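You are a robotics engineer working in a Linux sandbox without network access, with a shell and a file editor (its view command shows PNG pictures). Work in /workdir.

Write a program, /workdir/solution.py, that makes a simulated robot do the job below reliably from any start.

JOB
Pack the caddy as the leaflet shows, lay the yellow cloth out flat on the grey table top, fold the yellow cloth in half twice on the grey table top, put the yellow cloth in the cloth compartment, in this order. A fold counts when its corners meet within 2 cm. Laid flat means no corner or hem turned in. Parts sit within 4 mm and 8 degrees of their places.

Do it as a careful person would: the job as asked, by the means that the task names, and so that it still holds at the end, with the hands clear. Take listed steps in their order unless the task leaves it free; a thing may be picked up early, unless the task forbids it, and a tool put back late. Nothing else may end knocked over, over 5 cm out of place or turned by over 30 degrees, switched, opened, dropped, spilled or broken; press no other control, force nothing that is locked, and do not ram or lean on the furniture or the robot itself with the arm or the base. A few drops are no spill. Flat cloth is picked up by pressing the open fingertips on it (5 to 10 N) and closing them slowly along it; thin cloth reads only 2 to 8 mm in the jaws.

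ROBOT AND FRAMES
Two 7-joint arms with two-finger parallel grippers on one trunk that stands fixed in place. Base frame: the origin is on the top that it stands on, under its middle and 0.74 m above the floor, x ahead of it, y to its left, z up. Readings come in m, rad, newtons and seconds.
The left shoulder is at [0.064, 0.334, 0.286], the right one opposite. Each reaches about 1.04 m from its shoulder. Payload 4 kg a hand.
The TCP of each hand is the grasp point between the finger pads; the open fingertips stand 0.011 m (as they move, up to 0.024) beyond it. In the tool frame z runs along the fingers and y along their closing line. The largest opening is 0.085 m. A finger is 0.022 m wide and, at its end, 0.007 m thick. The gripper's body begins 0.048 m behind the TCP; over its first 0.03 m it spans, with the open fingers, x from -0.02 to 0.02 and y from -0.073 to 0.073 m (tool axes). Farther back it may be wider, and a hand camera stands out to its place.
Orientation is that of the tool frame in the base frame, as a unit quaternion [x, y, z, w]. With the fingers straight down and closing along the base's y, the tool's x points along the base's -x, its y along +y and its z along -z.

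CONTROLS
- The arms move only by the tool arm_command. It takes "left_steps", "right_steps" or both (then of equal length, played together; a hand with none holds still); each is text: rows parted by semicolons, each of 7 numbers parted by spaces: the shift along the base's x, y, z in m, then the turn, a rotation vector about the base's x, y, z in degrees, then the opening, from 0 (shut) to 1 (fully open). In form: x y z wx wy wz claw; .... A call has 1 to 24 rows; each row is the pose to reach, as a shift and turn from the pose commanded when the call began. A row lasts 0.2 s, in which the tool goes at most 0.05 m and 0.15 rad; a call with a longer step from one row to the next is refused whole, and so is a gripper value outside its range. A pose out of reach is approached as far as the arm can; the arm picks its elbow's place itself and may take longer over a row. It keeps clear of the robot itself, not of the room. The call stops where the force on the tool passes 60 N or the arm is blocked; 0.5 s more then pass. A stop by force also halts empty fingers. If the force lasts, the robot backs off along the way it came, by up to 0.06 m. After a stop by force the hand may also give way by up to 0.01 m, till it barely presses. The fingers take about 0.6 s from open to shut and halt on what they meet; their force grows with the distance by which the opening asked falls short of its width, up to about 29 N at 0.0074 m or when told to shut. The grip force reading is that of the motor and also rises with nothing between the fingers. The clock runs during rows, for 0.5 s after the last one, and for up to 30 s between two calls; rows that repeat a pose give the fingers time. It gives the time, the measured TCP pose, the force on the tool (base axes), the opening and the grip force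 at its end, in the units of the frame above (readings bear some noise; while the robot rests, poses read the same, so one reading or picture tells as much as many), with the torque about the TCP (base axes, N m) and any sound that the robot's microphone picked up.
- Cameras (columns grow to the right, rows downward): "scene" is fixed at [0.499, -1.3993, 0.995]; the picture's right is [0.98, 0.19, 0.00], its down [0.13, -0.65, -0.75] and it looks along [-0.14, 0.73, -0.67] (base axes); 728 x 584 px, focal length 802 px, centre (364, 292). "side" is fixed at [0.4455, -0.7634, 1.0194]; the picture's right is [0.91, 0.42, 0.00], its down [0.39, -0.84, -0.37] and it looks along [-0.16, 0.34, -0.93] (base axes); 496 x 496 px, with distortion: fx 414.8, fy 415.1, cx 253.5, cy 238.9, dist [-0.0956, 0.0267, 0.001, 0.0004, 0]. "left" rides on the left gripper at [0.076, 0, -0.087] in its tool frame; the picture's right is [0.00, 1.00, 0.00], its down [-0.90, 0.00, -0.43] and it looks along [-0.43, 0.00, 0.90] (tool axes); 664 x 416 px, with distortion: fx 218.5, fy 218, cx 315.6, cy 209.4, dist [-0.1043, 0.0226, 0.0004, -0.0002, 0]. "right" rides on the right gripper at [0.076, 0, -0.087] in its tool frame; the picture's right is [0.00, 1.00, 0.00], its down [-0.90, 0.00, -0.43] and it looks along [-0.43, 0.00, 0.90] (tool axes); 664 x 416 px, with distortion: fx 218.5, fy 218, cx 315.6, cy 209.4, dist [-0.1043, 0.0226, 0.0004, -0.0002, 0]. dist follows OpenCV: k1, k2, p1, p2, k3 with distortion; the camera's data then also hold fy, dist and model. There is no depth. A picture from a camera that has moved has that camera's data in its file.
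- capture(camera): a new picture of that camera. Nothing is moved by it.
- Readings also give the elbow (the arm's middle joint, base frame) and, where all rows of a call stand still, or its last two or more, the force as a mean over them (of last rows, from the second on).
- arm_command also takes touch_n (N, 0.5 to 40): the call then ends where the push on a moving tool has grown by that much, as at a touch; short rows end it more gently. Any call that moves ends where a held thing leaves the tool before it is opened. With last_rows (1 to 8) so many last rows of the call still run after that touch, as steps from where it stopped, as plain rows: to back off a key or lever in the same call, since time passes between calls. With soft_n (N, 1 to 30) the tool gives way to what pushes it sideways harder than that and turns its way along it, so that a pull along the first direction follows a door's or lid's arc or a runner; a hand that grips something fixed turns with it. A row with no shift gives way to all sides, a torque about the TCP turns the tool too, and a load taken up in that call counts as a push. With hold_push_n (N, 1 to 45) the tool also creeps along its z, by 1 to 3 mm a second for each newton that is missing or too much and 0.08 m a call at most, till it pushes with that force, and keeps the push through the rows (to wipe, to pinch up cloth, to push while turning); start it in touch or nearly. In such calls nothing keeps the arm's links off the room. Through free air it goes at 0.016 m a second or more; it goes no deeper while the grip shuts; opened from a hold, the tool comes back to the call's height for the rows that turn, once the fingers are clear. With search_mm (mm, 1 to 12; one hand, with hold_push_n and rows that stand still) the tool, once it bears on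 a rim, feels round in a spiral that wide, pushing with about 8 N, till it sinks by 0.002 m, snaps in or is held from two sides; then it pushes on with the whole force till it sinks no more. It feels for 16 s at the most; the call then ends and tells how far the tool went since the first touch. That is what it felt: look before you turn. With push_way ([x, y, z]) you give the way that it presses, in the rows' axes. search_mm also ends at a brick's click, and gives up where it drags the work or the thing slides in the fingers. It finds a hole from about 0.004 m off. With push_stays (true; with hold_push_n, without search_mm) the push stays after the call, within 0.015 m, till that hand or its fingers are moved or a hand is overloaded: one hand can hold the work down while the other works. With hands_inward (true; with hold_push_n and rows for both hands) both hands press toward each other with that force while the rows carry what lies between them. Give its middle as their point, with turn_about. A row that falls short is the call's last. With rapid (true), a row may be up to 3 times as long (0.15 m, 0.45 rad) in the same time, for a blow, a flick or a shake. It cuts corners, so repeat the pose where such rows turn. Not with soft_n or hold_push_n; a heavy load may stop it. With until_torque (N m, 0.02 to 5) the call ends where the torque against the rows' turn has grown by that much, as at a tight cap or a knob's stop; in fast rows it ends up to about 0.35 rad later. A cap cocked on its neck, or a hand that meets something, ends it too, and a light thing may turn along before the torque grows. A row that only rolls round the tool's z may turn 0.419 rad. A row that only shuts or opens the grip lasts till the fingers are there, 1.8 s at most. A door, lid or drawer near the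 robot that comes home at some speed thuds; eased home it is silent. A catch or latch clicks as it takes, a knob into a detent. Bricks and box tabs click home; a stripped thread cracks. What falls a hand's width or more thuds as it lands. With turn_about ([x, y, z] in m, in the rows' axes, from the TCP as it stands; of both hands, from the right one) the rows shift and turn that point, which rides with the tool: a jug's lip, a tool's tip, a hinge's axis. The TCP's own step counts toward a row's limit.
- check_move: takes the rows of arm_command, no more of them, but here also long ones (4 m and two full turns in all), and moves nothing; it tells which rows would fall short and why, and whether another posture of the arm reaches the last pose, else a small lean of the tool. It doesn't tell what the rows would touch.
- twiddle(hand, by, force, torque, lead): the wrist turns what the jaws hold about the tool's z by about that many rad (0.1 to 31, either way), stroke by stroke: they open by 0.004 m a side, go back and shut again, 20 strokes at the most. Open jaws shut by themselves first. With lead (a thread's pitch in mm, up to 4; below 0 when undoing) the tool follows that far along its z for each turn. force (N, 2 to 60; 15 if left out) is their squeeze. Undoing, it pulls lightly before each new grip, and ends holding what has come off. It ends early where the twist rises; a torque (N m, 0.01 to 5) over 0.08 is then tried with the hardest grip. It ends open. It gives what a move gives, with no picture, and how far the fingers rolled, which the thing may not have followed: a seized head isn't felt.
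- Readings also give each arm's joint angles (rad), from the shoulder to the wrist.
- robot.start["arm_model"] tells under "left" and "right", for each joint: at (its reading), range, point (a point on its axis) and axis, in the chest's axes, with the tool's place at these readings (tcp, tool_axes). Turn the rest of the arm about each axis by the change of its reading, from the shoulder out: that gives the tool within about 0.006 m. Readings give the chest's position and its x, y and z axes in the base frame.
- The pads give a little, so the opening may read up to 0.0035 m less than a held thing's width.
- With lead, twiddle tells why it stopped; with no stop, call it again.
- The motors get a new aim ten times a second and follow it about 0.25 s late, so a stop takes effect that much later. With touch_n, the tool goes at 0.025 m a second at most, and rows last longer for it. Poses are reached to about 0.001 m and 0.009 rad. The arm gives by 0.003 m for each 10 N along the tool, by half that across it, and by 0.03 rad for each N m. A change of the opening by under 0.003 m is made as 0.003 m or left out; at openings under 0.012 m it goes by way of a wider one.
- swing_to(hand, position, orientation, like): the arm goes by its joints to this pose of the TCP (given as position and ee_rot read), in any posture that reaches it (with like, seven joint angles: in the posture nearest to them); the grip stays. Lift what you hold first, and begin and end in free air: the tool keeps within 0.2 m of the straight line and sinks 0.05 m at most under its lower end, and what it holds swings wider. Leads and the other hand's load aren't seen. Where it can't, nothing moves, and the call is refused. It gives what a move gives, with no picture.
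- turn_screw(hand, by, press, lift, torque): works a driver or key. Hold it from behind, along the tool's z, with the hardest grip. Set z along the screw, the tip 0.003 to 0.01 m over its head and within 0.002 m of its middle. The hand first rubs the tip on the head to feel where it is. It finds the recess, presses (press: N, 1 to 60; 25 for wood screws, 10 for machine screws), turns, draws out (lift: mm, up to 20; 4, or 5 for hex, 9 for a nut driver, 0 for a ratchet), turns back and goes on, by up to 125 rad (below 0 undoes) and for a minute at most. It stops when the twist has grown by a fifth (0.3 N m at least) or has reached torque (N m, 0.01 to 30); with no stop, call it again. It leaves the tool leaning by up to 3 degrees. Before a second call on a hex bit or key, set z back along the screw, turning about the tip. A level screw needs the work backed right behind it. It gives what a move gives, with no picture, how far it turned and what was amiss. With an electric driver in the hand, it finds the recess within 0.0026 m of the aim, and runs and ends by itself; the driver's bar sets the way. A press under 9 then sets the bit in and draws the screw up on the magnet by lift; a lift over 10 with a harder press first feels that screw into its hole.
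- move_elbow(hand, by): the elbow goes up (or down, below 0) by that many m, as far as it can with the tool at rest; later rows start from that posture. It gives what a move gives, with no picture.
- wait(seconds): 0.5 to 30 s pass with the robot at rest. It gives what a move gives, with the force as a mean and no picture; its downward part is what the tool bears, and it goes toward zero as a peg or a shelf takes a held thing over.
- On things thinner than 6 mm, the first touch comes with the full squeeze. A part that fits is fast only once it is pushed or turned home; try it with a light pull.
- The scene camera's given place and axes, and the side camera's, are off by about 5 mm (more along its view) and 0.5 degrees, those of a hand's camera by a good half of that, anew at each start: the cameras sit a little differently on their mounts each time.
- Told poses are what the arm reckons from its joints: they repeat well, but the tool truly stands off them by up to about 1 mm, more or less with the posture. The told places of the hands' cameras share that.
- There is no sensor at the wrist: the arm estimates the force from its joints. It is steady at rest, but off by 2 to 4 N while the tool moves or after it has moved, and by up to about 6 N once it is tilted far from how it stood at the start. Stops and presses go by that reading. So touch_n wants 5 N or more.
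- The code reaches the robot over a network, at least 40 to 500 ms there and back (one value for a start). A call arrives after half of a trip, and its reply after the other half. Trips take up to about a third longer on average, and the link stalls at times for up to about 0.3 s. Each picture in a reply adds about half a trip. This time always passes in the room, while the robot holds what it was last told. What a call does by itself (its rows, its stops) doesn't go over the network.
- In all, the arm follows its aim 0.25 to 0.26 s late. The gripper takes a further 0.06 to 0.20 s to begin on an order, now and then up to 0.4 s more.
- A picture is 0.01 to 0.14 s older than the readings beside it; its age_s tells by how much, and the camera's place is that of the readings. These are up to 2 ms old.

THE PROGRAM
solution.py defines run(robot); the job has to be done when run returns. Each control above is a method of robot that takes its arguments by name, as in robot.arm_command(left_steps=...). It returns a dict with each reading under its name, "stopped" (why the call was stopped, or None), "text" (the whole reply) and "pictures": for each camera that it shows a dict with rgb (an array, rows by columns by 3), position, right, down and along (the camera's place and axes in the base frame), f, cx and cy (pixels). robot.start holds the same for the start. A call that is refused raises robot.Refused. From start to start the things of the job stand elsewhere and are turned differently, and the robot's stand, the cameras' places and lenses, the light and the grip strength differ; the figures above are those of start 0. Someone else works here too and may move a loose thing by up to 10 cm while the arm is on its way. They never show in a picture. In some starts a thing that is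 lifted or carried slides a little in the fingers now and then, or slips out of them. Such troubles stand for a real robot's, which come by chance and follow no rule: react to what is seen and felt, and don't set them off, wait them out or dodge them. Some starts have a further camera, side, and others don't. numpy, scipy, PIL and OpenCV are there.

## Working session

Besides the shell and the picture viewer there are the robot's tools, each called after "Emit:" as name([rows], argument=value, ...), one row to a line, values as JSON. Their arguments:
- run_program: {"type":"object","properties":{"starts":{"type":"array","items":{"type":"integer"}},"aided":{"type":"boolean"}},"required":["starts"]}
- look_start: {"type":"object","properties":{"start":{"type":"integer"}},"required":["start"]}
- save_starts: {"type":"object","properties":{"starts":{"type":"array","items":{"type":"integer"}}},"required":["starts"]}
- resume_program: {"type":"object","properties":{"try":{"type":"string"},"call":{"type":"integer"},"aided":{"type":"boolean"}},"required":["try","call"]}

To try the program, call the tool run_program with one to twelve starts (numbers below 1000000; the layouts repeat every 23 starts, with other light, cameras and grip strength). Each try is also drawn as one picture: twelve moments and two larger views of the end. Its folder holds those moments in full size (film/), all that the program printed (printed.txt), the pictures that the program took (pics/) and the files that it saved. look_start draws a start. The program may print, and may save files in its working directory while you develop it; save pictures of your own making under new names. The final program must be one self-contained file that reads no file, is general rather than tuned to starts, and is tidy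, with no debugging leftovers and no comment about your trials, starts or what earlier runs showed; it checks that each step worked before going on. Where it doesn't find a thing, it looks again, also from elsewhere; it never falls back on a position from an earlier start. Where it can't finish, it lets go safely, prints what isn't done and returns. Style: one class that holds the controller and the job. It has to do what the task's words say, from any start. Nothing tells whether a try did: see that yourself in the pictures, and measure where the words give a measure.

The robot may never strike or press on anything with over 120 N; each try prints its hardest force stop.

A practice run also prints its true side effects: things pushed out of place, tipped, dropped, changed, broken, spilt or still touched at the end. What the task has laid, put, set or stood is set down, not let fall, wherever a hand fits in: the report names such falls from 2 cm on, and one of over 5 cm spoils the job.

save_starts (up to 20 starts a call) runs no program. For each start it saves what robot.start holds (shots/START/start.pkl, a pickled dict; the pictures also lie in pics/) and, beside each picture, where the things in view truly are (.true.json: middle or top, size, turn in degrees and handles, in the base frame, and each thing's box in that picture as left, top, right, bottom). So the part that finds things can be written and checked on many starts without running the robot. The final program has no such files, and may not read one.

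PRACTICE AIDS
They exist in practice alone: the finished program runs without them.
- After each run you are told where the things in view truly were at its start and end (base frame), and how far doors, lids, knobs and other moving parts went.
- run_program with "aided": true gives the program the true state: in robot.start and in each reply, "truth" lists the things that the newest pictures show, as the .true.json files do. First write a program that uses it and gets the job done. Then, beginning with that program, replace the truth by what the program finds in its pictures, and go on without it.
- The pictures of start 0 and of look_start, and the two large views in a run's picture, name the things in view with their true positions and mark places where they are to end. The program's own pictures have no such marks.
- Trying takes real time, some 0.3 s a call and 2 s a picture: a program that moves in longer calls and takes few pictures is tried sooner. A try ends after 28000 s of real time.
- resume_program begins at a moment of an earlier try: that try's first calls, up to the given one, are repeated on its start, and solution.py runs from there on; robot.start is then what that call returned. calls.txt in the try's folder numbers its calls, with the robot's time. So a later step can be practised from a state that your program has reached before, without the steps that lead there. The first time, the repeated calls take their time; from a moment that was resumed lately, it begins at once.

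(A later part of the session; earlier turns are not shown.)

```bash
cd /workdir; cat src/i_fold.py src/z_tail.py
```

```text
    # ---- Folding and stowing ----

    def room_for(self, frames):
        """The least distance of the rims of frames from what stands on the table."""
        frames = np.asarray(frames)
        return self.distance(level(np.linspace(frames, np.roll(frames, 1, -2), 9), 0.0)).min()

    def slide(self, frame, shift, floor=0):
        """Press open fingers on the middle of the cloth and shift and turn it on the table."""
        count = 2 + int(np.linalg.norm(shift * (1, 1, 0.15)) / 0.012)
        track = np.r_[frame.mean(0), 0] + np.outer(np.linspace(0, 1, count), shift)
        longest = np.roll(frame, -sides_of(frame).argmax(), 0)
        _, margin, paths = max((self.plan_hands(
            {hand: level(track[:, :2], floor)}, {hand: track[:, 2] + angle_of(longest[1] - longest[0])},
            {hand: [OPEN] * count}, steady=True) for hand in HANDS), key=lambda plan: plan[0])
        (hand, path), = paths.items()
        if margin > 0 and self.come_down({hand: path[0]}, 6):
            self.play({hand: path - path[0] + self.pose(hand)}, hold_push_n=6)
            self.cloth = track[-1:, :2]
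            self.loose = [heading(angle_of(way) + shift[2]) for way in self.loose]

    def best_shift(self, frame, planner):
        """The worth of the best shift and turn of a frame for the step that a planner plans, and that shift."""
        def worth(shift):
            room = self.room_for([moved(frame, shift * share) for share in np.linspace(0.2, 1, 9)])
            return (planner(moved(frame, shift))["worth"] + min(room - 0.005, 0)
                    - 0.01 * np.linalg.norm(shift * (1, 1, 0.1)))

        turn = (np.pi - angle_of(frame[1] - frame[0])) % np.pi
        starts = [np.r_[FOLD_SPOT - frame.mean(0), angle] for angle in (turn, turn - np.pi) if abs(angle) < 2.2]
        return climb(worth, max([np.zeros(3), *starts], key=worth), (0.02, 0.02, 0.15), 2)[::-1]

    def get_ready(self, outline, frames_of, planner):
        """Slide the cloth to where the hands have room for the next step. Gives the plan for that step, or None."""
        for slides in range(4):
            frames = frames_of(close_frame_of(outline))
            plan = max(map(planner, frames), key=lambda plan: plan["worth"], default=None)
            if plan is None or plan["worth"] > 0.006 or slides == 3 or slides and plan["margin"] > 0.005:
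                break
            worth, shift, frame = max(((*self.best_shift(frame, planner), frame) for frame in frames),
                                      key=lambda option: option[0])
            if worth < plan["worth"] + 0.003:
                break
            self.slide(frame, shift)
            outline, _ = self.see_cloth()
        return plan if plan and plan["margin"] > -0.003 else None

    def plan_fold(self, frame):
        """A plan to lift the cloth by the line between a frame's first two corners and the others, and to lay it down doubled.

        The first fold leaves a ledge of the lower layer showing; in the second a tilted hand pinches that ledge, so
        that both layers rise together. Leaning the hands as they sweep keeps the upper half from sliding past the lower.
        """
        ends = np.array([frame[[0, 3]].mean(0), frame[[1, 2]].mean(0)])
        forward, line = unit(frame[2:].sum(0) - frame[:2].sum(0)), unit(ends[1] - ends[0])
        ends -= FOLD_BIASES[len(self.loose)] * forward
        insets, tilts = np.full(2, HEM_INSET), np.zeros((2, 2))
        if self.loose:
            hems = int(line @ self.loose[0] > 0)
            ends[1 - hems] += forward * ((ends[hems] - ends[1 - hems]) @ forward) / 2
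            insets[[hems, 1 - hems]], tilts[hems] = (LEDGE_INSET, CREASE_INSET), LEDGE_TILT * unit(ends[hems] - ends[1 - hems])
        sides, slack = list(zip(ends, (line, -line))), 0.002 * (SWEEP[:, 1] > 0.1).cumsum().clip(0, 1)
        lines = [np.c_[end + np.outer(inset - slack, inward) + np.outer(SWEEP[:, 0], forward), SWEEP[:, 1]]
                 for (end, inward), inset in zip(sides, insets)]
        yaws = dict.fromkeys(HANDS, np.full(len(SWEEP), angle_of(across(forward))))
        worth, margin, paths, hands = max(((*self.plan_hands(
            dict(zip(hands, lines)), yaws, dict.fromkeys(HANDS, max(FOLD_OPENINGS)), tilts=dict(zip(hands, tilts)),
            steady=True, leans=np.outer(FOLD_LEAN * SWEEP[:, 2], forward)), hands)
            for hands in (HANDS, HANDS[::-1])), key=lambda plan: plan[0])
        return {"worth": worth, "margin": margin, "paths": paths, "frame": frame, "forward": forward,
                "sides": dict(zip(hands, sides)), "gathered": {}}

    def halves(self, hand, forward):
        """How far the cloth reaches on the table behind and ahead of a hand that has raised its middle."""
        along, aside = np.arange(-0.17, 0.1701, 0.001), np.arange(-0.02, 0.0201, 0.002)
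        spots = tip_of(self.pose(hand))[:2] + along[:, None, None] * forward + aside[:, None] * across(forward)
        view = self.look(hand)
        covered = along[np.sum(self.sample(view, self.evidence(view, "yellow"), level(spots, 0.002)) > 0, 1) > 3]
        return -covered.min(initial=0), covered.max(initial=0)

    def pinch_fault(self, plan, hand):
        """How to shift a pinch on the middle line that has missed a layer, jammed or taken uneven halves; else None."""
        forward, (_, inward) = plan["forward"], plan["sides"][hand]
        behind, ahead = self.halves(hand, forward)
        uneven = ahead - behind - 2 * FOLD_BIASES[len(self.loose)]
        least = self.one_layer + 0.0003 if self.loose and inward @ self.loose[0] < 0 else 0.0006
        if least < self.width(hand) < 0.006 and abs(uneven) < 0.02:
            return None
        return np.clip(uneven / 4, -0.006, 0.006) * forward

    def raise_middle(self, plan):
        """Pinch the ends of the cloth's middle line and raise them, till all layers come along in even halves.

        Tells whether the hands hold the cloth well.
        """
        paths, hands = plan["paths"], HANDS
        for hand, (end, inward) in plan["sides"].items():
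            paths[hand][:, :2] += np.clip((nearest(self.cloth, end) - end) @ inward, -0.01, 0.01) * inward
        for opening in FOLD_OPENINGS:
            self.pinch({hand: opened(paths[hand][0], opening) for hand in hands}, dict.fromkeys(hands, np.zeros(2)), HANDS)
            plan["gathered"].update(dict.fromkeys(hands, opening))
            self.follow(plan, slice(1, 2), 0.02)
            faults = {hand: self.pinch_fault(plan, hand) for hand in hands}
            hands = [hand for hand in hands if faults[hand] is not None]
            if not hands:
                self.one_layer = max(self.width(hand) for hand in HANDS)
                return True
            self.move({hand: raised(path[1], 0.004 - SWEEP[1, 1]) for hand, path in paths.items()}, 0.02)
            self.let_go(hands, opening, dict.fromkeys(hands, np.zeros(2)))
            for hand in hands:
                paths[hand][:, :2] += faults[hand]
        hands = [hand for hand in HANDS if hand not in hands]
        if hands:
            self.let_go(hands, FOLD_OPENINGS[0], dict.fromkeys(hands, np.zeros(2)))
        return False

    def sweep_down(self, plan):
        """Lift the cloth till its halves hang side by side, and lay them down. Tells whether the grips held."""
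        forward, slant = plan["forward"], np.arccos(np.minimum(SWEEP[2:, 1] / 0.11, 1))
        for hand, path in plan["paths"].items():    # a hand with more cloth in its jaws keeps nearer to the hems
            more = (plan["gathered"][hand] - FOLD_OPENINGS[0]) / 2
            path[2:, :3] -= more * np.c_[np.outer(np.sin(slant), forward), np.cos(slant)]
        held = self.follow(plan, slice(2, None), 0.02) and self.grips_hold(HANDS)
        if not self.move({hand: [self.pose(hand) + np.r_[ahead * forward, up, 0, 0, 0, gap] for ahead, up, gap in RELEASE]
                          for hand in HANDS}):
            self.let_go(HANDS, 0.05)
        self.cloth = (plan["frame"].mean(0) + forward * CLOTH_SIDE / 4)[None]
        return held

    def hems_of(self, frame):
        """A frame, begun at each of the sides that a fold across its length may run along."""
        return [np.roll(frame, -k, 0) for k in range(4) if sides_of(frame)[k - 1] > 0.2]

    def has_size(self, outline, within=0.0):
        """Whether an outline is the rectangle that the folds so far give if their corners meet."""
        frame = close_frame_of(outline)
        sides = sides_of(frame)
        off = np.where(sides > 0.2, np.abs(sides - CLOTH_SIDE) - 0.012, np.abs(sides - CLOTH_SIDE / 2) - 0.007)
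        return (np.sum(sides > 0.2) == 4 - 2 * len(self.loose) and off.max() < within
                and area_of(outline) > (0.94 - 6 * within) * area_of(frame))

    def fold(self, outline):
        """Fold the cloth in half. Gives its new outline, or None if the fold came out badly."""
        for _ in range(3):
            plan = self.get_ready(outline, self.hems_of, self.plan_fold)
            if plan is None:
                return None
            raised_well = self.raise_middle(plan)
            if raised_well:
                self.loose.append(-plan["forward"])
                if not self.sweep_down(plan):
                    return None
            outline, _ = self.see_cloth()
            if not self.has_size(outline):
                return None
            if raised_well:
                return outline
        return None

    def unfold(self):
        """If the cloth lies folded, air it by the loose corners of its top layer."""
        for _ in range(3 if self.loose else 0):
            outline, _ = self.see_cloth()
            ends = sorted(self.corner_flaws(outline), key=lambda end: -end.spot @ np.sum(self.loose, 0))
            folded = 0.8 < area_of(outline) * 2 ** len(self.loose) / CLOTH_SIDE ** 2 < 1.2
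            plan = folded and self.plan_airing_by(outline, ends[:3 - len(self.loose)])
            if not plan:
                break
            self.loose = [self.air(plan)] * len(self.loose)
        self.loose = []

    def from_loose_corner(self, frame):
        """The frame of the folded cloth, begun at the corner where its own four corners lie."""
        return [np.roll(frame, -np.argmax(frame @ np.sum(self.loose, 0)), 0)]

    def plan_stow(self, frame):
        """A plan to gather the first corner of the folded cloth, to lift it and to lay it into its compartment."""
        middle, bay = frame.mean(0), placed(self.caddy, BAY_MIDDLE)
        outward = unit(frame[0] - middle)
        start = frame[0] - 0.03 * outward
        plans = []
        for quarter in range(4):
            ahead = heading(self.caddy[2] + np.pi / 4 + quarter * np.pi / 2)
            turn = (angle_of(ahead) - angle_of(outward) + np.pi) % (2 * np.pi) - np.pi
            end = bay + (np.linalg.norm(start - middle) - 0.005) * ahead
            keys = [(start, 0, 0), (start - 0.005 * outward, 0, 0.025), (start - 0.04 * outward, 0, 0.06),
                    (middle, 0, 0.12), (middle, 0, 0.22)]
            keys += [(middle + (end - 0.17 * ahead - middle) * share, turn * share, 0.22) for share in np.linspace(0, 1, 9)[1:]]
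            keys += [(end - back * ahead, turn, CADDY_FLOOR + height)
                     for back, height in ((0.17, 0.18), (0.13, 0.125), (0.045, 0.035), (0, 0.01))]
            worth, margin, paths = self.plan_hands(
                {"right": np.array([[*spot, height] for spot, _, height in keys])},
                {"right": angle_of(outward) + np.array([key[1] for key in keys])}, {"right": OPEN}, upright=2)
            plans.append({"worth": worth, "margin": margin, "paths": paths, "frame": frame, "forward": ahead})
        return max(plans, key=lambda plan: plan["worth"])

    def stow(self, outline):
        """Put the folded cloth into its compartment. Tells whether it lies there folded."""
        plan = self.get_ready(outline, self.from_loose_corner, self.plan_stow)
        if plan is None:
            return False
        frame, path, ahead = plan["frame"], plan["paths"]["right"], plan["forward"]
        if not self.pinch({"right": path[0]}, {"right": np.zeros(2)}):
            self.let_go(["right"], OPEN)
            return False
        self.follow(plan, slice(1, 3), 0.02)
        self.follow(plan, slice(3, -4), 0.03)
        self.follow(plan, slice(-4, None), 0.02)
        self.cloth = placed(self.caddy, BAY_MIDDLE)[None]
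        self.loose = [heading(angle_of(ahead) + turn) for turn in (np.pi / 4, -np.pi / 4)]
        self.let_go(["right"], 0.046)
        wipe = self.plan_spread(tip_of(path[-1])[:2] - 0.045 * ahead, ahead, (0.07, 0.06), CADDY_FLOOR)
        if wipe:
            self.spread(*wipe)
        for _ in range(3):
            outline, _ = self.see_cloth()
            if not self.has_size(outline, 0.007):
                break
            if from_box(np.abs(self.in_caddy(outline) - BAY_MIDDLE) - BAY_SIZE / 2).max() < -0.001:
                return True
            frame = frame_of(outline)
            turn = (self.caddy[2] - angle_of(frame[1] - frame[0]) + np.pi / 4) % (np.pi / 2) - np.pi / 4
            self.slide(frame, np.r_[placed(self.caddy, BAY_MIDDLE) - frame.mean(0), turn], CADDY_FLOOR)
        return False

    # ---- The job ----

    def put_cloth_away(self):
        """Lay the cloth flat, fold it twice and stow it; after a step that came out badly, begin again."""
        for _ in range(10):
            self.unfold()
            outline = self.flatten()
            while outline is not None and len(self.loose) < 2:
                outline = self.fold(outline)
            if outline is not None and self.stow(outline):
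                return
        raise Unfinished("the cloth could not be folded and stowed")

    def leave(self):
        """Set down what the hands hold and take them clear of the work."""
        if self.held:
            self.lose()
        self.move({hand: np.r_[self.pose(hand)[:6], max(self.opening[hand], 0.04)] for hand in HANDS})
        self.rise(HANDS, 0.2)
        self.go_home()

    def run(self):
        steps = [("look the table over", self.survey), ("pack the caddy", self.pack),
                 ("lay out, fold and stow the cloth", self.put_cloth_away)]
        try:
            while steps:
                steps[0][1]()
                steps.pop(0)
        except Unfinished as trouble:
            print(f"Not done: {'; '.join(name for name, _ in steps)} ({trouble}).")
        self.leave()


def run(robot):
    Job(robot).run()
```

```bash
cd /workdir; cat src/g_cloth.py; cat lab6.py lab7.py
```

```text
    # ---- Seeing the cloth ----

    def see_cloth(self, height=0.34):
        """The cloth's outline on the table, anticlockwise, as points 2 mm apart, and a view of it."""
        self.rise(HANDS, HOVER)
        self.travel({"left": self.home("left")})
        spots = [np.median(self.cloth, 0), BENCH, *(BENCH + 0.25 * circle(5))]
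        aims = []
        while spots:
            spot = spots.pop(0)
            span = np.arange(-0.4, 0.4, 0.001)
            grid = level(np.dstack(np.meshgrid(span, span)) + spot, 0.002)
            yellow = seen = 0
            for view in self.views_round(spot, height):
                yellow = yellow + self.sample(view, self.evidence(view, "yellow"), grid)
                seen = seen + self.sample(view, view["free"], grid)
                mask = cv2.morphologyEx((yellow > 0).astype(np.uint8), cv2.MORPH_OPEN, np.ones((3, 3), np.uint8))
                contour = max(cv2.findContours(mask, cv2.RETR_EXTERNAL, cv2.CHAIN_APPROX_NONE)[0],
                              key=len, default=np.zeros((1, 1, 2), int))[:, 0]
                if len(contour) < 250:
                    break
                outline = grid[contour[:, 1], contour[:, 0], :2]
                if ndimage.minimum_filter(seen, 13)[contour[:, 1], contour[:, 0]].min() > 0.9:
                    self.cloth = evenly(ndimage.gaussian_filter1d(outline, 1.5, axis=0, mode="wrap"), 0.002)
                    return self.cloth, view
                if np.linalg.norm(outline.mean(0) - [spot, *aims], axis=1).min() > 0.1:
                    aims.append(outline.mean(0))
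                    spots[:0] = aims[-1], (aims[-1] + spot) / 2, spot
                    break
        raise Unfinished("the cloth was not found")

    # ---- Handling cloth ----

    def come_down(self, poses, force, staying=()):
        """Take hands to poses on the cloth and press the fingertips on it. An idle hand goes home unless it is to stay."""
        free = [hand for hand in HANDS if hand in poses or hand not in staying]
        self.rise(free, HOVER)
        idle = {hand: self.home(hand) for hand in free if hand not in poses}
        if not ((not idle or self.travel(idle))
                and self.travel({hand: raised(pose, HOVER - pose[2]) for hand, pose in poses.items()})):
            return False
        self.move({hand: [raised(pose, 0.015), raised(pose, 0.004)] for hand, pose in poses.items()}, 0.03)
        return self.play({hand: [self.pose(hand)] * 2 for hand in poses}, hold_push_n=force)

    def pinch(self, poses, slides, staying=()):
        """Press open fingertips on the cloth and shut them slowly while the hands slide as given."""
        if not self.come_down(poses, PINCH_PUSH, staying):
            return False
        count = int((min(pose[6] for pose in poses.values()) - 0.008) / 0.0036)
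        paths = {}
        for hand, pose in poses.items():
            openings = np.r_[np.linspace(pose[6], 0.008, count + 1)[1:], 0, 0]
            paths[hand] = np.tile(self.pose(hand), (len(openings), 1))
            paths[hand][:, :2] += np.outer(1 - openings / pose[6], slides[hand])
            paths[hand][:, 2] += tip_reach(openings) - tip_reach(pose[6])
            paths[hand][:, 6] = openings
        self.play(paths, hold_push_n=PINCH_PUSH)
        self.play({hand: [raised(self.pose(hand), 0.004)] * 2 for hand in poses})
        return self.grips_hold(poses)

    def let_go(self, hands, opening=0.03, slides=None):
        """Open and rise. With slides the fingertips press as they open, which smooths the pleats out."""
        shares = np.r_[0, np.linspace(0, 1, 1 + int(opening / 0.0065))] if slides else np.array([0.5, 1, 1])
        paths = {}
        for hand in hands:
            paths[hand] = np.tile(self.pose(hand), (len(shares), 1))
            paths[hand][:, 6] = shares * opening
            if slides:
                paths[hand][:, :2] += np.outer(shares, slides[hand])
                paths[hand][:, 2] += tip_reach(shares * opening) - tip_reach(0)
        self.play(paths, **({"hold_push_n": 5} if slides else {}))
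        self.rise(hands, HOVER)

    def tracks(self, hand, tips, yaws, opening, tilt, steady=False, upright=0, leans=(0, 0)):
        """Ways to take the fingertips along a line, pitched about the closing axis: poses, margin and cost.

        A steady hand keeps one pitch all the way, as near to the tilt as it can. Any other changes it as
        little as it can, and begins the more upright the higher that weight is.
        """
        pitches = np.linspace(-0.6, 0.6, 13 if steady else 9)
        poses = np.zeros((len(tips), len(pitches), 7))
        poses[..., 3] = yaws[:, None]
        poses[..., 4:6] = heading(yaws).T[:, None] * pitches[:, None]
        poses[..., 4:6] += np.reshape(leans, (-1, 1, 2))
        poses[:np.size(opening), :, 6] = np.reshape(opening, (-1, 1))
        turn = attitude(poses.reshape(-1, 7)).as_matrix().reshape(*poses.shape[:2], 3, 3)
        poses[..., :3] = tips[:, None] - turn[..., 2] * tip_reach(poses[..., 6:])
        poses[..., 2] += np.abs(np.sin(pitches)) * FINGER_WIDTH / 2
        if steady:      # it is the fingertips' lowest corner that is to follow the line
            poses[..., :2] -= heading(yaws).T[:, None] * np.clip(0.04 * pitches, -0.008, 0.008)[:, None]
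        poses = self.unwound(hand, poses)
        slack = self.slack(hand, from_above(poses).reshape(-1, 7)).reshape(-1, len(pitches))
        slack[[1, -2]] = np.minimum(slack[[1, -2]], slack[[0, -1]] + 0.002)
        slack = slack[1:-1]
        if steady:
            off = np.abs(pitches - heading(yaws[0]) @ tilt)
            return list(zip(poses.transpose(1, 0, 2), slack.min(0), (0.02 * off + 0.08 * off ** 2) * (1 + 10 * np.hypot(*tilt))))
        cost = 20 * np.maximum(0.02 - slack, 0) + 0.05 * np.abs(pitches)
        change = 0.15 * np.abs(pitches[:, None] - pitches) + np.maximum(
            np.abs(pitches[:, None] - pitches) - 0.2, 0)
        total, came_from = cost[0] + upright * np.abs(pitches), []
        for row in cost[1:]:
            came_from.append((total + change).argmin(1))
            total = (total + change).min(1) + row
        chosen = [total.argmin()]
        for links in came_from[::-1]:
            chosen.insert(0, links[chosen[0]])
        picked = np.arange(len(tips)), chosen
        return [(poses[picked], slack[picked].min(),
                 0.02 * total.min() / len(tips) + 0.025 * upright * abs(pitches[chosen[0]]))]

    def plan_hands(self, tips, yaws, openings, flips=(0, np.pi), tilts=None, **manner):
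        """The best poses for hands whose fingertips are to follow lines, with their worth and their margin.

        Each hand may be turned by one of the flips; a hand without a line waits at its home.
        """
        def worth(choice, margin):
            room = min(margin, 0.02, 0.004 + margin / 3 if manner.get("steady") else 1)
            return room + 2 * min(margin, 0) - sum(option[2] for option in choice)

        options = [[option for flip in flips for option in self.tracks(
            hand, tips[hand], yaws[hand] + flip, openings[hand], tilts[hand] if tilts else np.zeros(2), **manner)]
            for hand in tips]
        choices = [(choice, min(option[1] for option in choice)) for choice in itertools.product(*options)]
        best = -np.inf, -np.inf, None
        for choice, margin in sorted(choices, key=lambda item: -worth(*item)):
            if worth(choice, margin) <= best[0] or best[2] and margin < -0.003:
                break
            paths = {hand: option[0] for hand, option in zip(tips, choice)}
            margin = min(margin, self.apart(*(from_above(paths[hand]) if hand in paths else self.home(hand)
                                              for hand in HANDS)).min())
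            best = max(best, (worth(choice, margin), margin, paths), key=lambda plan: plan[0])
        return best

    def lay_lines(self, grips, centre, hang, place, turned, forward, drag, lifted, ending):
        """Fingertip lines and yaws that lift cloth by grips and draw it down on the table.

        The grips' middle ends at the place, moving in the direction forward, after they have been
        turned about it. The cloth hangs that far below them, and its hem is swept along the table by the drag.
        """
        held = {hand: grip.point + grip.slide for hand, grip in grips.items()}
        middle = np.mean(list(held.values()), 0)
        top, run_up = max(hang + 0.09, lifted), hang + 0.035 + drag
        halfway = place - forward * run_up / 2
        keys = [] if lifted else [(middle, 0, 0.05), ((middle + centre) / 2, 0, top * 0.55), (centre, 0, top)]
        keys += [(centre + (halfway - centre) * share, turned * share, top)
                 for share in np.linspace(0, 1, 2 + int(abs(turned) / 0.2))[1:]]
        keys += [(place - forward * back, turned, height) for back, height in (
            (run_up, top), (run_up, hang + 0.03), (hang + 0.015, hang - 0.035), *ending)]
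        tips, yaws = {}, {}
        for hand, point in held.items():
            tips[hand] = np.array([[*grips[hand].point, lifted]] + [
                [*placed(np.r_[spot, turn], 0.99 * (point - middle)), height] for spot, turn, height in keys])
            yaws[hand] = angle_of(across(grips[hand].closing)) + np.array([0] + [key[1] for key in keys])
        return tips, yaws

    def plan_lay(self, grips, centre, forward, shape, hang, drags, lifted=0.0, ending=LAID_OUT):
        """Choose hands and a free place on the table for lifting the cloth by grips and laying it down.

        The cloth is lifted over its centre and comes to lie behind the grips; forward is their way
        before they are turned. The shape lists points of the laid cloth, sideways and back from the grips,
        with the room each needs. If the cloth is lifted already, the grips are the left and the right hand's.
        """
        depth = shape[:, 1].max()
        shifts = np.array(list(itertools.product(np.arange(-0.06, 0.08, 0.01), np.arange(-0.1, 0.09, 0.02))))
        candidates = []
        for angle, drag in itertools.product(np.radians(np.arange(0, 360, 15)), drags):
            ahead = heading(angle)
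            turned = (angle - angle_of(forward) + np.pi) % (2 * np.pi) - np.pi
            if lifted and abs(turned) > 0.8:
                continue
            places = BENCH + shifts + ahead * depth / 2
            swept = np.r_[shape, shape[shape[:, 1] == depth] * (1, 1, 0) + (0, drag, 0)]
            outline = places[:, None] + swept[:, :1] * across(ahead) - swept[:, 1:2] * ahead
            room = np.min([self.distance(level(outline, height)) - need
                           for height, need in ((0.0, 0.005), (0.09, swept[:, 2]))], (0, 2))
            to_leaflet = (self.leaflet[:2] - places) @ np.c_[across(ahead), ahead] + (0, (depth + drag) / 2)
            snag = from_box(np.abs(to_leaflet) - (shape[:, 0].max(), (depth + drag) / 2))
            worth = (np.minimum(room, 0) + 0.3 * np.clip(room, 0, 0.02) + 1.5 * np.minimum(snag - 0.02, 0)
                     - 0.06 * np.linalg.norm(shifts, axis=1)
                     - 0.002 * abs(turned) - 0.015 * ahead[len(grips) - 1] ** 2 + 0.25 * drag)
            candidates += [(worth[k], places[k], ahead, turned, drag) for k in np.argsort(-worth)[:9:4]]
        best = {"worth": -np.inf, "margin": -np.inf}
        for worth, place, ahead, turned, drag in sorted(candidates, key=lambda item: -item[0])[:60]:
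            if worth + 0.017 < best["worth"]:
                break
            for hands in [HANDS] if lifted else itertools.permutations(HANDS, len(grips)):
                shared = dict(zip(hands, grips))
                tips, yaws = self.lay_lines(shared, centre, hang, place, turned, ahead, drag, lifted, ending)
                if len(hands) == 2 and min(tips["left"][:, 1] - tips["right"][:, 1]) < -0.06:
                    continue
                score, margin, paths = self.plan_hands(
                    tips, yaws, {hand: grip.opening for hand, grip in shared.items()},
                    (0,) if lifted else (0, np.pi))
                if worth + score > best["worth"]:
                    best = {"worth": worth + score, "paths": paths, "grips": shared, "margin": margin,
                            "place": place, "forward": ahead, "turned": turned, "ending": ending}
        if best["margin"] < -0.003:
            return None
        hovering = {hand: raised(path[0], HOVER - path[0][2]) for hand, path in best["paths"].items()}
        return best if lifted or self.route({hand: self.home(hand) for hand in HANDS}, hovering) else None

    def follow(self, plan, part, step):
        """Follow some of a plan's poses, also past where the cloth leaves a hand. Tells whether the way was free."""
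        paths = {hand: path[part] for hand, path in plan["paths"].items()}
        if not self.move(paths, step) and not self.obstructed():
            self.move({hand: path[-1] for hand, path in paths.items()}, step)
        return not self.obstructed()

    def grips_hold(self, hands):
        return all(self.width(hand) > 0.0006 for hand in hands)

    def lift(self, plan):
        """Pinch the cloth as a plan has it and raise it. Lets go and tells so if that fails."""
        if (self.pinch({hand: path[0] for hand, path in plan["paths"].items()},
                       {hand: grip.slide for hand, grip in plan["grips"].items()})
                and self.follow(plan, slice(1, -6), 0.03)):
            return True
        self.let_go(list(plan["paths"]), 0.04)
        return False

    def lay(self, plan):
        """Draw lifted cloth down on a plan's place and let go. Tells whether the grips held."""
        held = (self.follow(plan, slice(-6, -5), 0.03) and self.follow(plan, slice(-5, None), 0.022)
                and self.grips_hold(plan["paths"]))
        self.cloth = (plan["place"] - plan["forward"] * 0.14)[None]
        slides = {hand: -placed(np.r_[0, 0, plan["turned"]], grip.slide) for hand, grip in plan["grips"].items()}
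        self.let_go(list(plan["paths"]), 0.04, slides if held else None)
        return held

    def plan_spread(self, point, way, openings=(0.08, 0.06), height=0):
        """A hand's pose, a way and a final opening for smoothing the cloth from a point in about a direction; or None."""
        for opening, turn in itertools.product(openings, (0, 0.35, -0.35, 0.7, -0.7)):
            ahead, stages = heading(angle_of(way) + turn), np.linspace(0, opening, 7)
            tips = level(point + 0.04 * (way - ahead) + np.outer(stages / 2, ahead), height)
            _, margin, paths = max((self.plan_hands(
                {hand: tips}, {hand: np.full(7, angle_of(across(ahead)))}, {hand: stages}, steady=True)
                for hand in HANDS), key=lambda plan: plan[0])
            if margin > 0.003:
                return {hand: path[0] for hand, path in paths.items()}, ahead, opening
        return None

    def spread(self, poses, way, opening):
        """Hold the cloth down with one fingertip of a hand while the other opens along it and smooths it."""
        lean = 0.02
        poses = {hand: leaned(pose, -lean * way) for hand, pose in poses.items()}
        if not self.come_down(poses, 6):
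            return
        openings = np.linspace(0, opening, 2 + int(opening / 0.008))
        paths = {}
        for hand, pose in poses.items():
            paths[hand] = np.tile(self.pose(hand), (len(openings), 1))
            paths[hand][:, :3] += np.outer(openings / 2, [*way, lean])
            paths[hand][:, :3] -= np.outer(tip_reach(openings) - tip_reach(0), attitude(pose).apply(UP))
            paths[hand][:, 6] = openings
        self.play(paths, hold_push_n=6)
        # Cloth may have caught behind a wide open finger; it comes free as the finger moves in.
        loose = {hand: raised(np.r_[self.pose(hand)[:6], opening - 0.015], 0.016) for hand in poses}
        self.move({hand: [np.r_[pose[:6], opening], pose, pose, raised(pose, HOVER - pose[2])] for hand, pose in loose.items()})
"""cloth cycles with truth, mid-line folds"""
from aid import *
import core
def mm(x): return ' '.join(','.join(str(int(round(v*1000))) for v in np.atleast_1d(r)) for r in x)
class L(Dev):
    n=0; CAP=900; flat=False; PACK=False; LOOP=True; AID=True; HURRY=520; OPS=None; LEANS=(.3,.3); NOSTOW=False
    def C(s): return np.array(s.truth['yellow cloth']['own_corners'])
    def worst(s): C=s.C(); return np.linalg.norm(C[:,None,:2]-C[:,:2],axis=2).max()*1000
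    def pairs(s): C=s.C()[:,:2]; return (np.linalg.norm(C[:,None]-C,axis=2)+np.eye(4)).min(1).max()*1000
    def see_cloth(s,*a,**k):
        if s.state['time']>s.CAP+(0 if s.flat else 60): raise Unfinished('time cap')
        s.tag=f'S{s.n}'; o,v=Dev.see_cloth(s,*a,**k); s.shots[-1]['outline']=o; s.tag=''; s.shot=s.shots[-1]; s.n+=1
        if s.flat:
            f=s.flaws(o); print(f" {area_of(o)/.285**2*100:.0f}"+(f"g{f[0].depth*1000:.0f}" if f else ''),end='')
            if f and s.state['time']>s.HURRY and f[0].depth<.02 and not s.freeing: raise StopIteration(o)
        return o,v
    freeing=False
    def free_corner(s,o):
        print(f' [S{s.n-1}',end=''); s.freeing=True; r=Dev.free_corner(s,o); s.freeing=False; print(']',end=''); return r
    def pack(s):
        if s.PACK: Dev.pack(s); print(f"packed {s.state['time']:.0f}s",[n[:5] for n in s.fallen],end='')
    def flatten(s):
        s.flat=True
        try: o=Dev.flatten(s)
        except StopIteration as e: o=e.args[0]; print(' HURRY',end='')
        s.flat=False; C=s.C()
        print(f"\nflat[{s.robot.n}] S{s.n-1} sides",mm(sides_of(C[:,:2])),'z',mm(C[:,2]),end=''); return o
    def spread(s,*a):
        print('s',end=''); Dev.spread(s,*a)
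    def pull_taut(s,o,p):
        r=Dev.pull_taut(s,o,p)
        if r: print(f"{'X' if np.linalg.norm(p[-1].spot[1]-p[-1].spot[0])>.285 else 'P'}",end='')
        return r
    def slide(s,fr,sh,*a): print('>' if s.flat else f' >{np.degrees(sh[2]):.0f}',end=''); Dev.slide(s,fr,sh,*a)
    def air(s,plan):
        s.shot['grips']=list(plan['grips'].values()); print('Z' if plan['ending'] is DOUBLED_BACK else 'aA'[len(plan['grips'])-1],end=''); return Dev.air(s,plan)
    def lay(s,plan):
        r=Dev.lay(s,plan)
        if not r: print('!',end='')
        return r
    def fold(s,o):
        return Dev.fold(s,o)
    folding=False; WIDE=False
    def pinch_middle(s,plan,hands,op):
        wide=[h for h in hands if h==s.open_side and s.WIDE and op==.039 and not s.wided]
        if not wide: return Dev.pinch_middle(s,plan,hands,op)
        s.wided=True; Dev.pinch_middle(s,plan,[h for h in hands if h not in wide],op); Dev.pinch_middle(s,plan,wide,s.WIDE)
    def unfold(s):
        if s.loose: print('\nunfold',end='')
        s.flat=s.freeing=True; Dev.unfold(s); s.flat=s.freeing=False; print(';',end='')
    def pinch(s,poses,*a):
        if s.folding: print(f" o{max(p[6] for p in poses.values())*1000:.0f}",end='')
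        r=Dev.pinch(s,poses,*a)
        if s.folding: print('='+mm([[s.width(h)*10 for h in poses]]),end='')
        return r
    def raise_middle(s,plan):
        s.wided=False; s.plan=plan; C=s.C(); f=plan['forward']; s.near=[i for i in range(4) if (C[i,:2]-plan['frame'].mean(0))@f<0]; s.C0=C
        s.open_side=s.loose and max(HANDS,key=lambda h:plan['paths'][h][0][:2]@s.loose[0])
        print(f"\nf{len(s.loose)+1}[{s.robot.n}]{s.state['time']:.0f}s m{plan['margin']*1000:.0f} p",*[f"{np.hypot(*plan['paths'][h][0][4:6]):.1f}" for h in HANDS],end='')
        s.folding=True; r=Dev.raise_middle(s,plan); s.folding=False; print('' if r else ' MISS',end=''); return r
    def halves(s,hand,f):
        s.tag='low'; x=Dev.halves(s,hand,f); s.tag=''; C=s.C(); tip=tip_of(s.pose(hand))[:2]
        mine=[i for i in range(4) if abs((C[i,:2]-tip)@across(f))<.07]
        print(f" {hand[0]}{'*'*(hand==s.open_side)} w{s.width(hand)*1e4:.0f} h",mm([x]),' t',mm([sorted((C[mine,:2]-tip)@f)]),sep='',end='')
        return x
    def offsets(s):
        C=s.C(); f=s.plan['forward']; far=[i for i in range(4) if i not in s.near]
        if len(s.loose)==1:
            R=[]
            for i in far:
                j=min(s.near,key=lambda j:np.linalg.norm(C[i]-C[j])); e=(C[i]-C[j])[:2]; out=across(f)*np.sign((C[j]-C.mean(0))[:2]@across(f))
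                R.append((e@f,e@out,C[i,2]-C[j,2]))
            return mm(R)
        E=C[:,:2]-C[:,:2].mean(0); R=np.c_[E@f,E@s.loose[0],C[:,2]]
        return mm(R[np.argsort(R[:,2])])+f' max {s.worst():.0f}'
    def follow(s,plan,part,step):
        if part==slice(2,None) and 'frame' in plan:
            Dev.follow(s,plan,slice(2,3),step); s.cap('scene' if 0 else 'right','hang'); C=s.C()
            print('\n  hang w',mm([[s.width(h)*10 for h in HANDS]]),' z',mm([C[:,2]]),sep='',end=''); part=slice(3,None)
        return Dev.follow(s,plan,part,step)
    def sweep_down(s,plan):
        r=Dev.sweep_down(s,plan); s.cap('right','free'); print(' |',s.offsets(),'' if r else 'LOST',end=''); return r
    def has_size(s,o,within=0.):
        r=Dev.has_size(s,o,within); fr=close_frame_of(o); print(f' | S{s.n-1}',mm([sides_of(fr)]),f'{area_of(o)/area_of(fr):.2f}','ok' if r else 'BAD',end='')
        if within: print(f' max {s.worst():.0f}',end='')
        return r or s.AID and not within and (area_of(o)>.88*.285**2 if not s.loose else (s.pairs() if len(s.loose)==1 else s.worst())<24)
    def stow(s,o):
        if s.NOSTOW: return False
        print(f'\nstow[{s.robot.n}]',end=''); r=Dev.stow(s,o); C=s.C()
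        print(' K',mm(np.c_[s.in_caddy(C[:,:2])-BAY_MIDDLE,C[:,2]]),f'max {s.worst():.0f}','DONE' if r else 'redo'); return r
    def put_cloth_away(s):
        Dev.put_cloth_away(s)
        while s.LOOP: Dev.put_cloth_away(s)
def start(robot,**k):
    d=L(robot); vars(d).update(k)
    try: d.run()
    except Exception: traceback.print_exc()
    print(f" end {d.state['time']:.0f}s"); d.dump()
"""ledge pinch: mid-line (M) or carry-over (B) second fold"""
from lab6 import *
import lab6,os
ARC=((0.03,0.22),(0.2,0.6),(0.5,0.85),(0.8,0.63),(0.96,0.3))
class L7(L):
    VAR='M'
    def see_cloth(s,*a,**k):
        if s.state['time']>s.CAP+(0 if s.flat else 100): raise Unfinished('time cap')
        s.tag=f'S{s.n}'; o,v=Dev.see_cloth(s,*a,**k); s.shots[-1]['outline']=o; s.tag=''; s.shot=s.shots[-1]; s.n+=1
        if s.flat:
            f=s.flaws(o); print(f" {area_of(o)/.285**2*100:.0f}"+(f"g{f[0].depth*1000:.0f}" if f else ''),end='')
            if f and s.state['time']>s.HURRY and f[0].depth<(.014 if s.state['time']<s.CAP-200 else .02) and not s.freeing: raise StopIteration(o)
        return o,v
    def choices(s,view,outline,stalls):
        R=Dev.choices(s,view,outline,stalls); C=s.C()[:,:2]
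        def key(cs):
            d=[np.linalg.norm(C-c.point,axis=1) for c in cs]; ids=[x.argmin() for x in d]
            return not(len(cs)==2 and (ids[0]-ids[1])%2 and all(x.min()<.022 and np.sort(x)[1]>.04 for x in d))
        return R if stalls>1 or not s.AID else sorted(R,key=key)
    def pinch_fault(s,plan,hand):
        r=Dev.pinch_fault(s,plan,hand)
        if r is not None and hand==s.open_side:
            s.misses+=1; r=r+plan['sides'][hand][1]*(.005,-.009,.012,0,0)[s.misses-1]
        return r
    def raise_middle(s,plan): s.misses=0; return L.raise_middle(s,plan)
    def fold(s,o):
        if not s.loose or s.VAR=='M': return Dev.fold(s,o)
        for s.more in (0,.005,.014):
            plan=s.get_ready(o,s.hems_of,s.plan_turn)
            if plan is None: print(' noplan',end=''); return Dev.fold(s,o)
            ok=s.raise_hem(plan)
            if ok: s.loose.append(plan['forward']); s.turn_over(plan)
            o,_=s.see_cloth()
            if not s.has_size(o): return None
            if ok: return o
    def plan_turn(s,frame):
        forward,line=unit(frame[2:].sum(0)-frame[:2].sum(0)),unit(frame[1]-frame[0]); flap,opening,behind,stroke=.052,.04,.038,.082
        lines=[]; tilts=[]
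        for corner,target,inward in((frame[0],frame[3],line),(frame[1],frame[2],-line)):
            hem=inward@s.loose[0]<0; inset=core.LEDGE_INSET+s.more if hem else .018; tilts.append(-inward*core.LEDGE_TILT*hem)
            start=corner+flap*forward+inset*inward; end=target-(flap+.002)*forward+(inset-.002)*inward
            arc=[[*(start+(end-start)*a),h*(CLOTH_SIDE/2-flap)] for a,h in ARC]
            lines.append(np.array([[*(start-forward*opening/2),0],*arc,[*end,.012],*level(end+(.018-inset)*inward+np.outer(np.linspace(0,stroke/2,3)-behind,forward),0)]))
        yaws=dict.fromkeys(HANDS,np.full(len(lines[0]),angle_of(across(forward)))); ops=dict.fromkeys(HANDS,[opening,*[0]*(len(ARC)+2),stroke/2,stroke])
        worth,margin,paths=max((s.plan_hands(dict(zip(hs,lines)),yaws,ops,tilts=dict(zip(hs,tilts)),steady=True) for hs in(HANDS,HANDS[::-1])),key=lambda p:p[0])
        return dict(worth=worth,margin=margin,paths=paths,frame=frame,forward=forward)
    def raise_hem(s,plan):
        f,frame,paths=plan['forward'],plan['frame'],plan['paths']; s.plan=plan; C=s.C(); s.near=[i for i in range(4) if (C[i,:2]-frame.mean(0))@f<0]
        h=max(HANDS,key=lambda h:paths[h][0][:2]@s.loose[0])
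        print(f"\nB2[{s.robot.n}]{s.state['time']:.0f}s m{plan['margin']*1000:.0f} {h[0]}* p",*[f"{np.hypot(*paths[k][0][4:6]):.1f}" for k in HANDS],end='')
        s.pinch({k:p[0] for k,p in paths.items()},dict.fromkeys(HANDS,f*.02)); s.follow(plan,slice(1,3),.02)
        s.cap(h,'Blow'); z=s.C()[s.near,2]; print(' w',mm([[s.width(k)*10 for k in HANDS]]),' z',mm([z]),sep='',end='')
        if s.grips_hold(HANDS) and z.min()>.034 or len(s.near)!=2: return True
        print(' MISS',end='')
        s.move({k:[p[1],raised(p[1],.004-ARC[0][1]*.09)] for k,p in paths.items()},.02); s.let_go(HANDS,.045,dict.fromkeys(HANDS,-.0225*f)); return False
    def turn_over(s,plan):
        f,paths=plan['forward'],plan['paths']; h=max(HANDS,key=lambda h:paths[h][0][:2]@s.loose[0])
        s.follow(plan,slice(3,4),.02); s.cap(h,'Barc'); s.follow(plan,slice(4,-3),.02)
        s.move({k:[s.pose(k)+np.r_[f*g/2,0,0,0,0,g] for g in(.012,.024,.024)] for k in HANDS}); s.rise(HANDS,HOVER); s.cap(h,'Bfree'); print(' |',s.offsets(),end='')
        s.cloth=(plan['frame'].mean(0)+f*CLOTH_SIDE/4)[None]
        s.spread({k:p[-3] for k,p in paths.items()},f,paths['left'][-1][6]); s.cap(h,'Bwiped'); print('\n  wiped',s.offsets(),end='')
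        if 'dry' in os.getcwd():
            import __main__ as D; m=D.FR[0].mean(0)
            for X,k in((D.FR,1),(D.OWN,2)): X[0]=X[0]-k*np.outer(np.minimum((X[0]-m)@f,0),f)
    def plan_spread(s,p,w,*a):
        r=Dev.plan_spread(s,p,w,*a)
        if a: s.cap('right','laid'); print(f" laid {s.worst():.0f} z",mm([s.C()[:,2]]),'wipe' if r else 'nowipe',end='')
        return r
def start(robot,**k):
    d=L7(robot); vars(d).update(k)
    try: d.run()
    except Exception: traceback.print_exc()
    print(f" end {d.state['time']:.0f}s"); d.dump()
```

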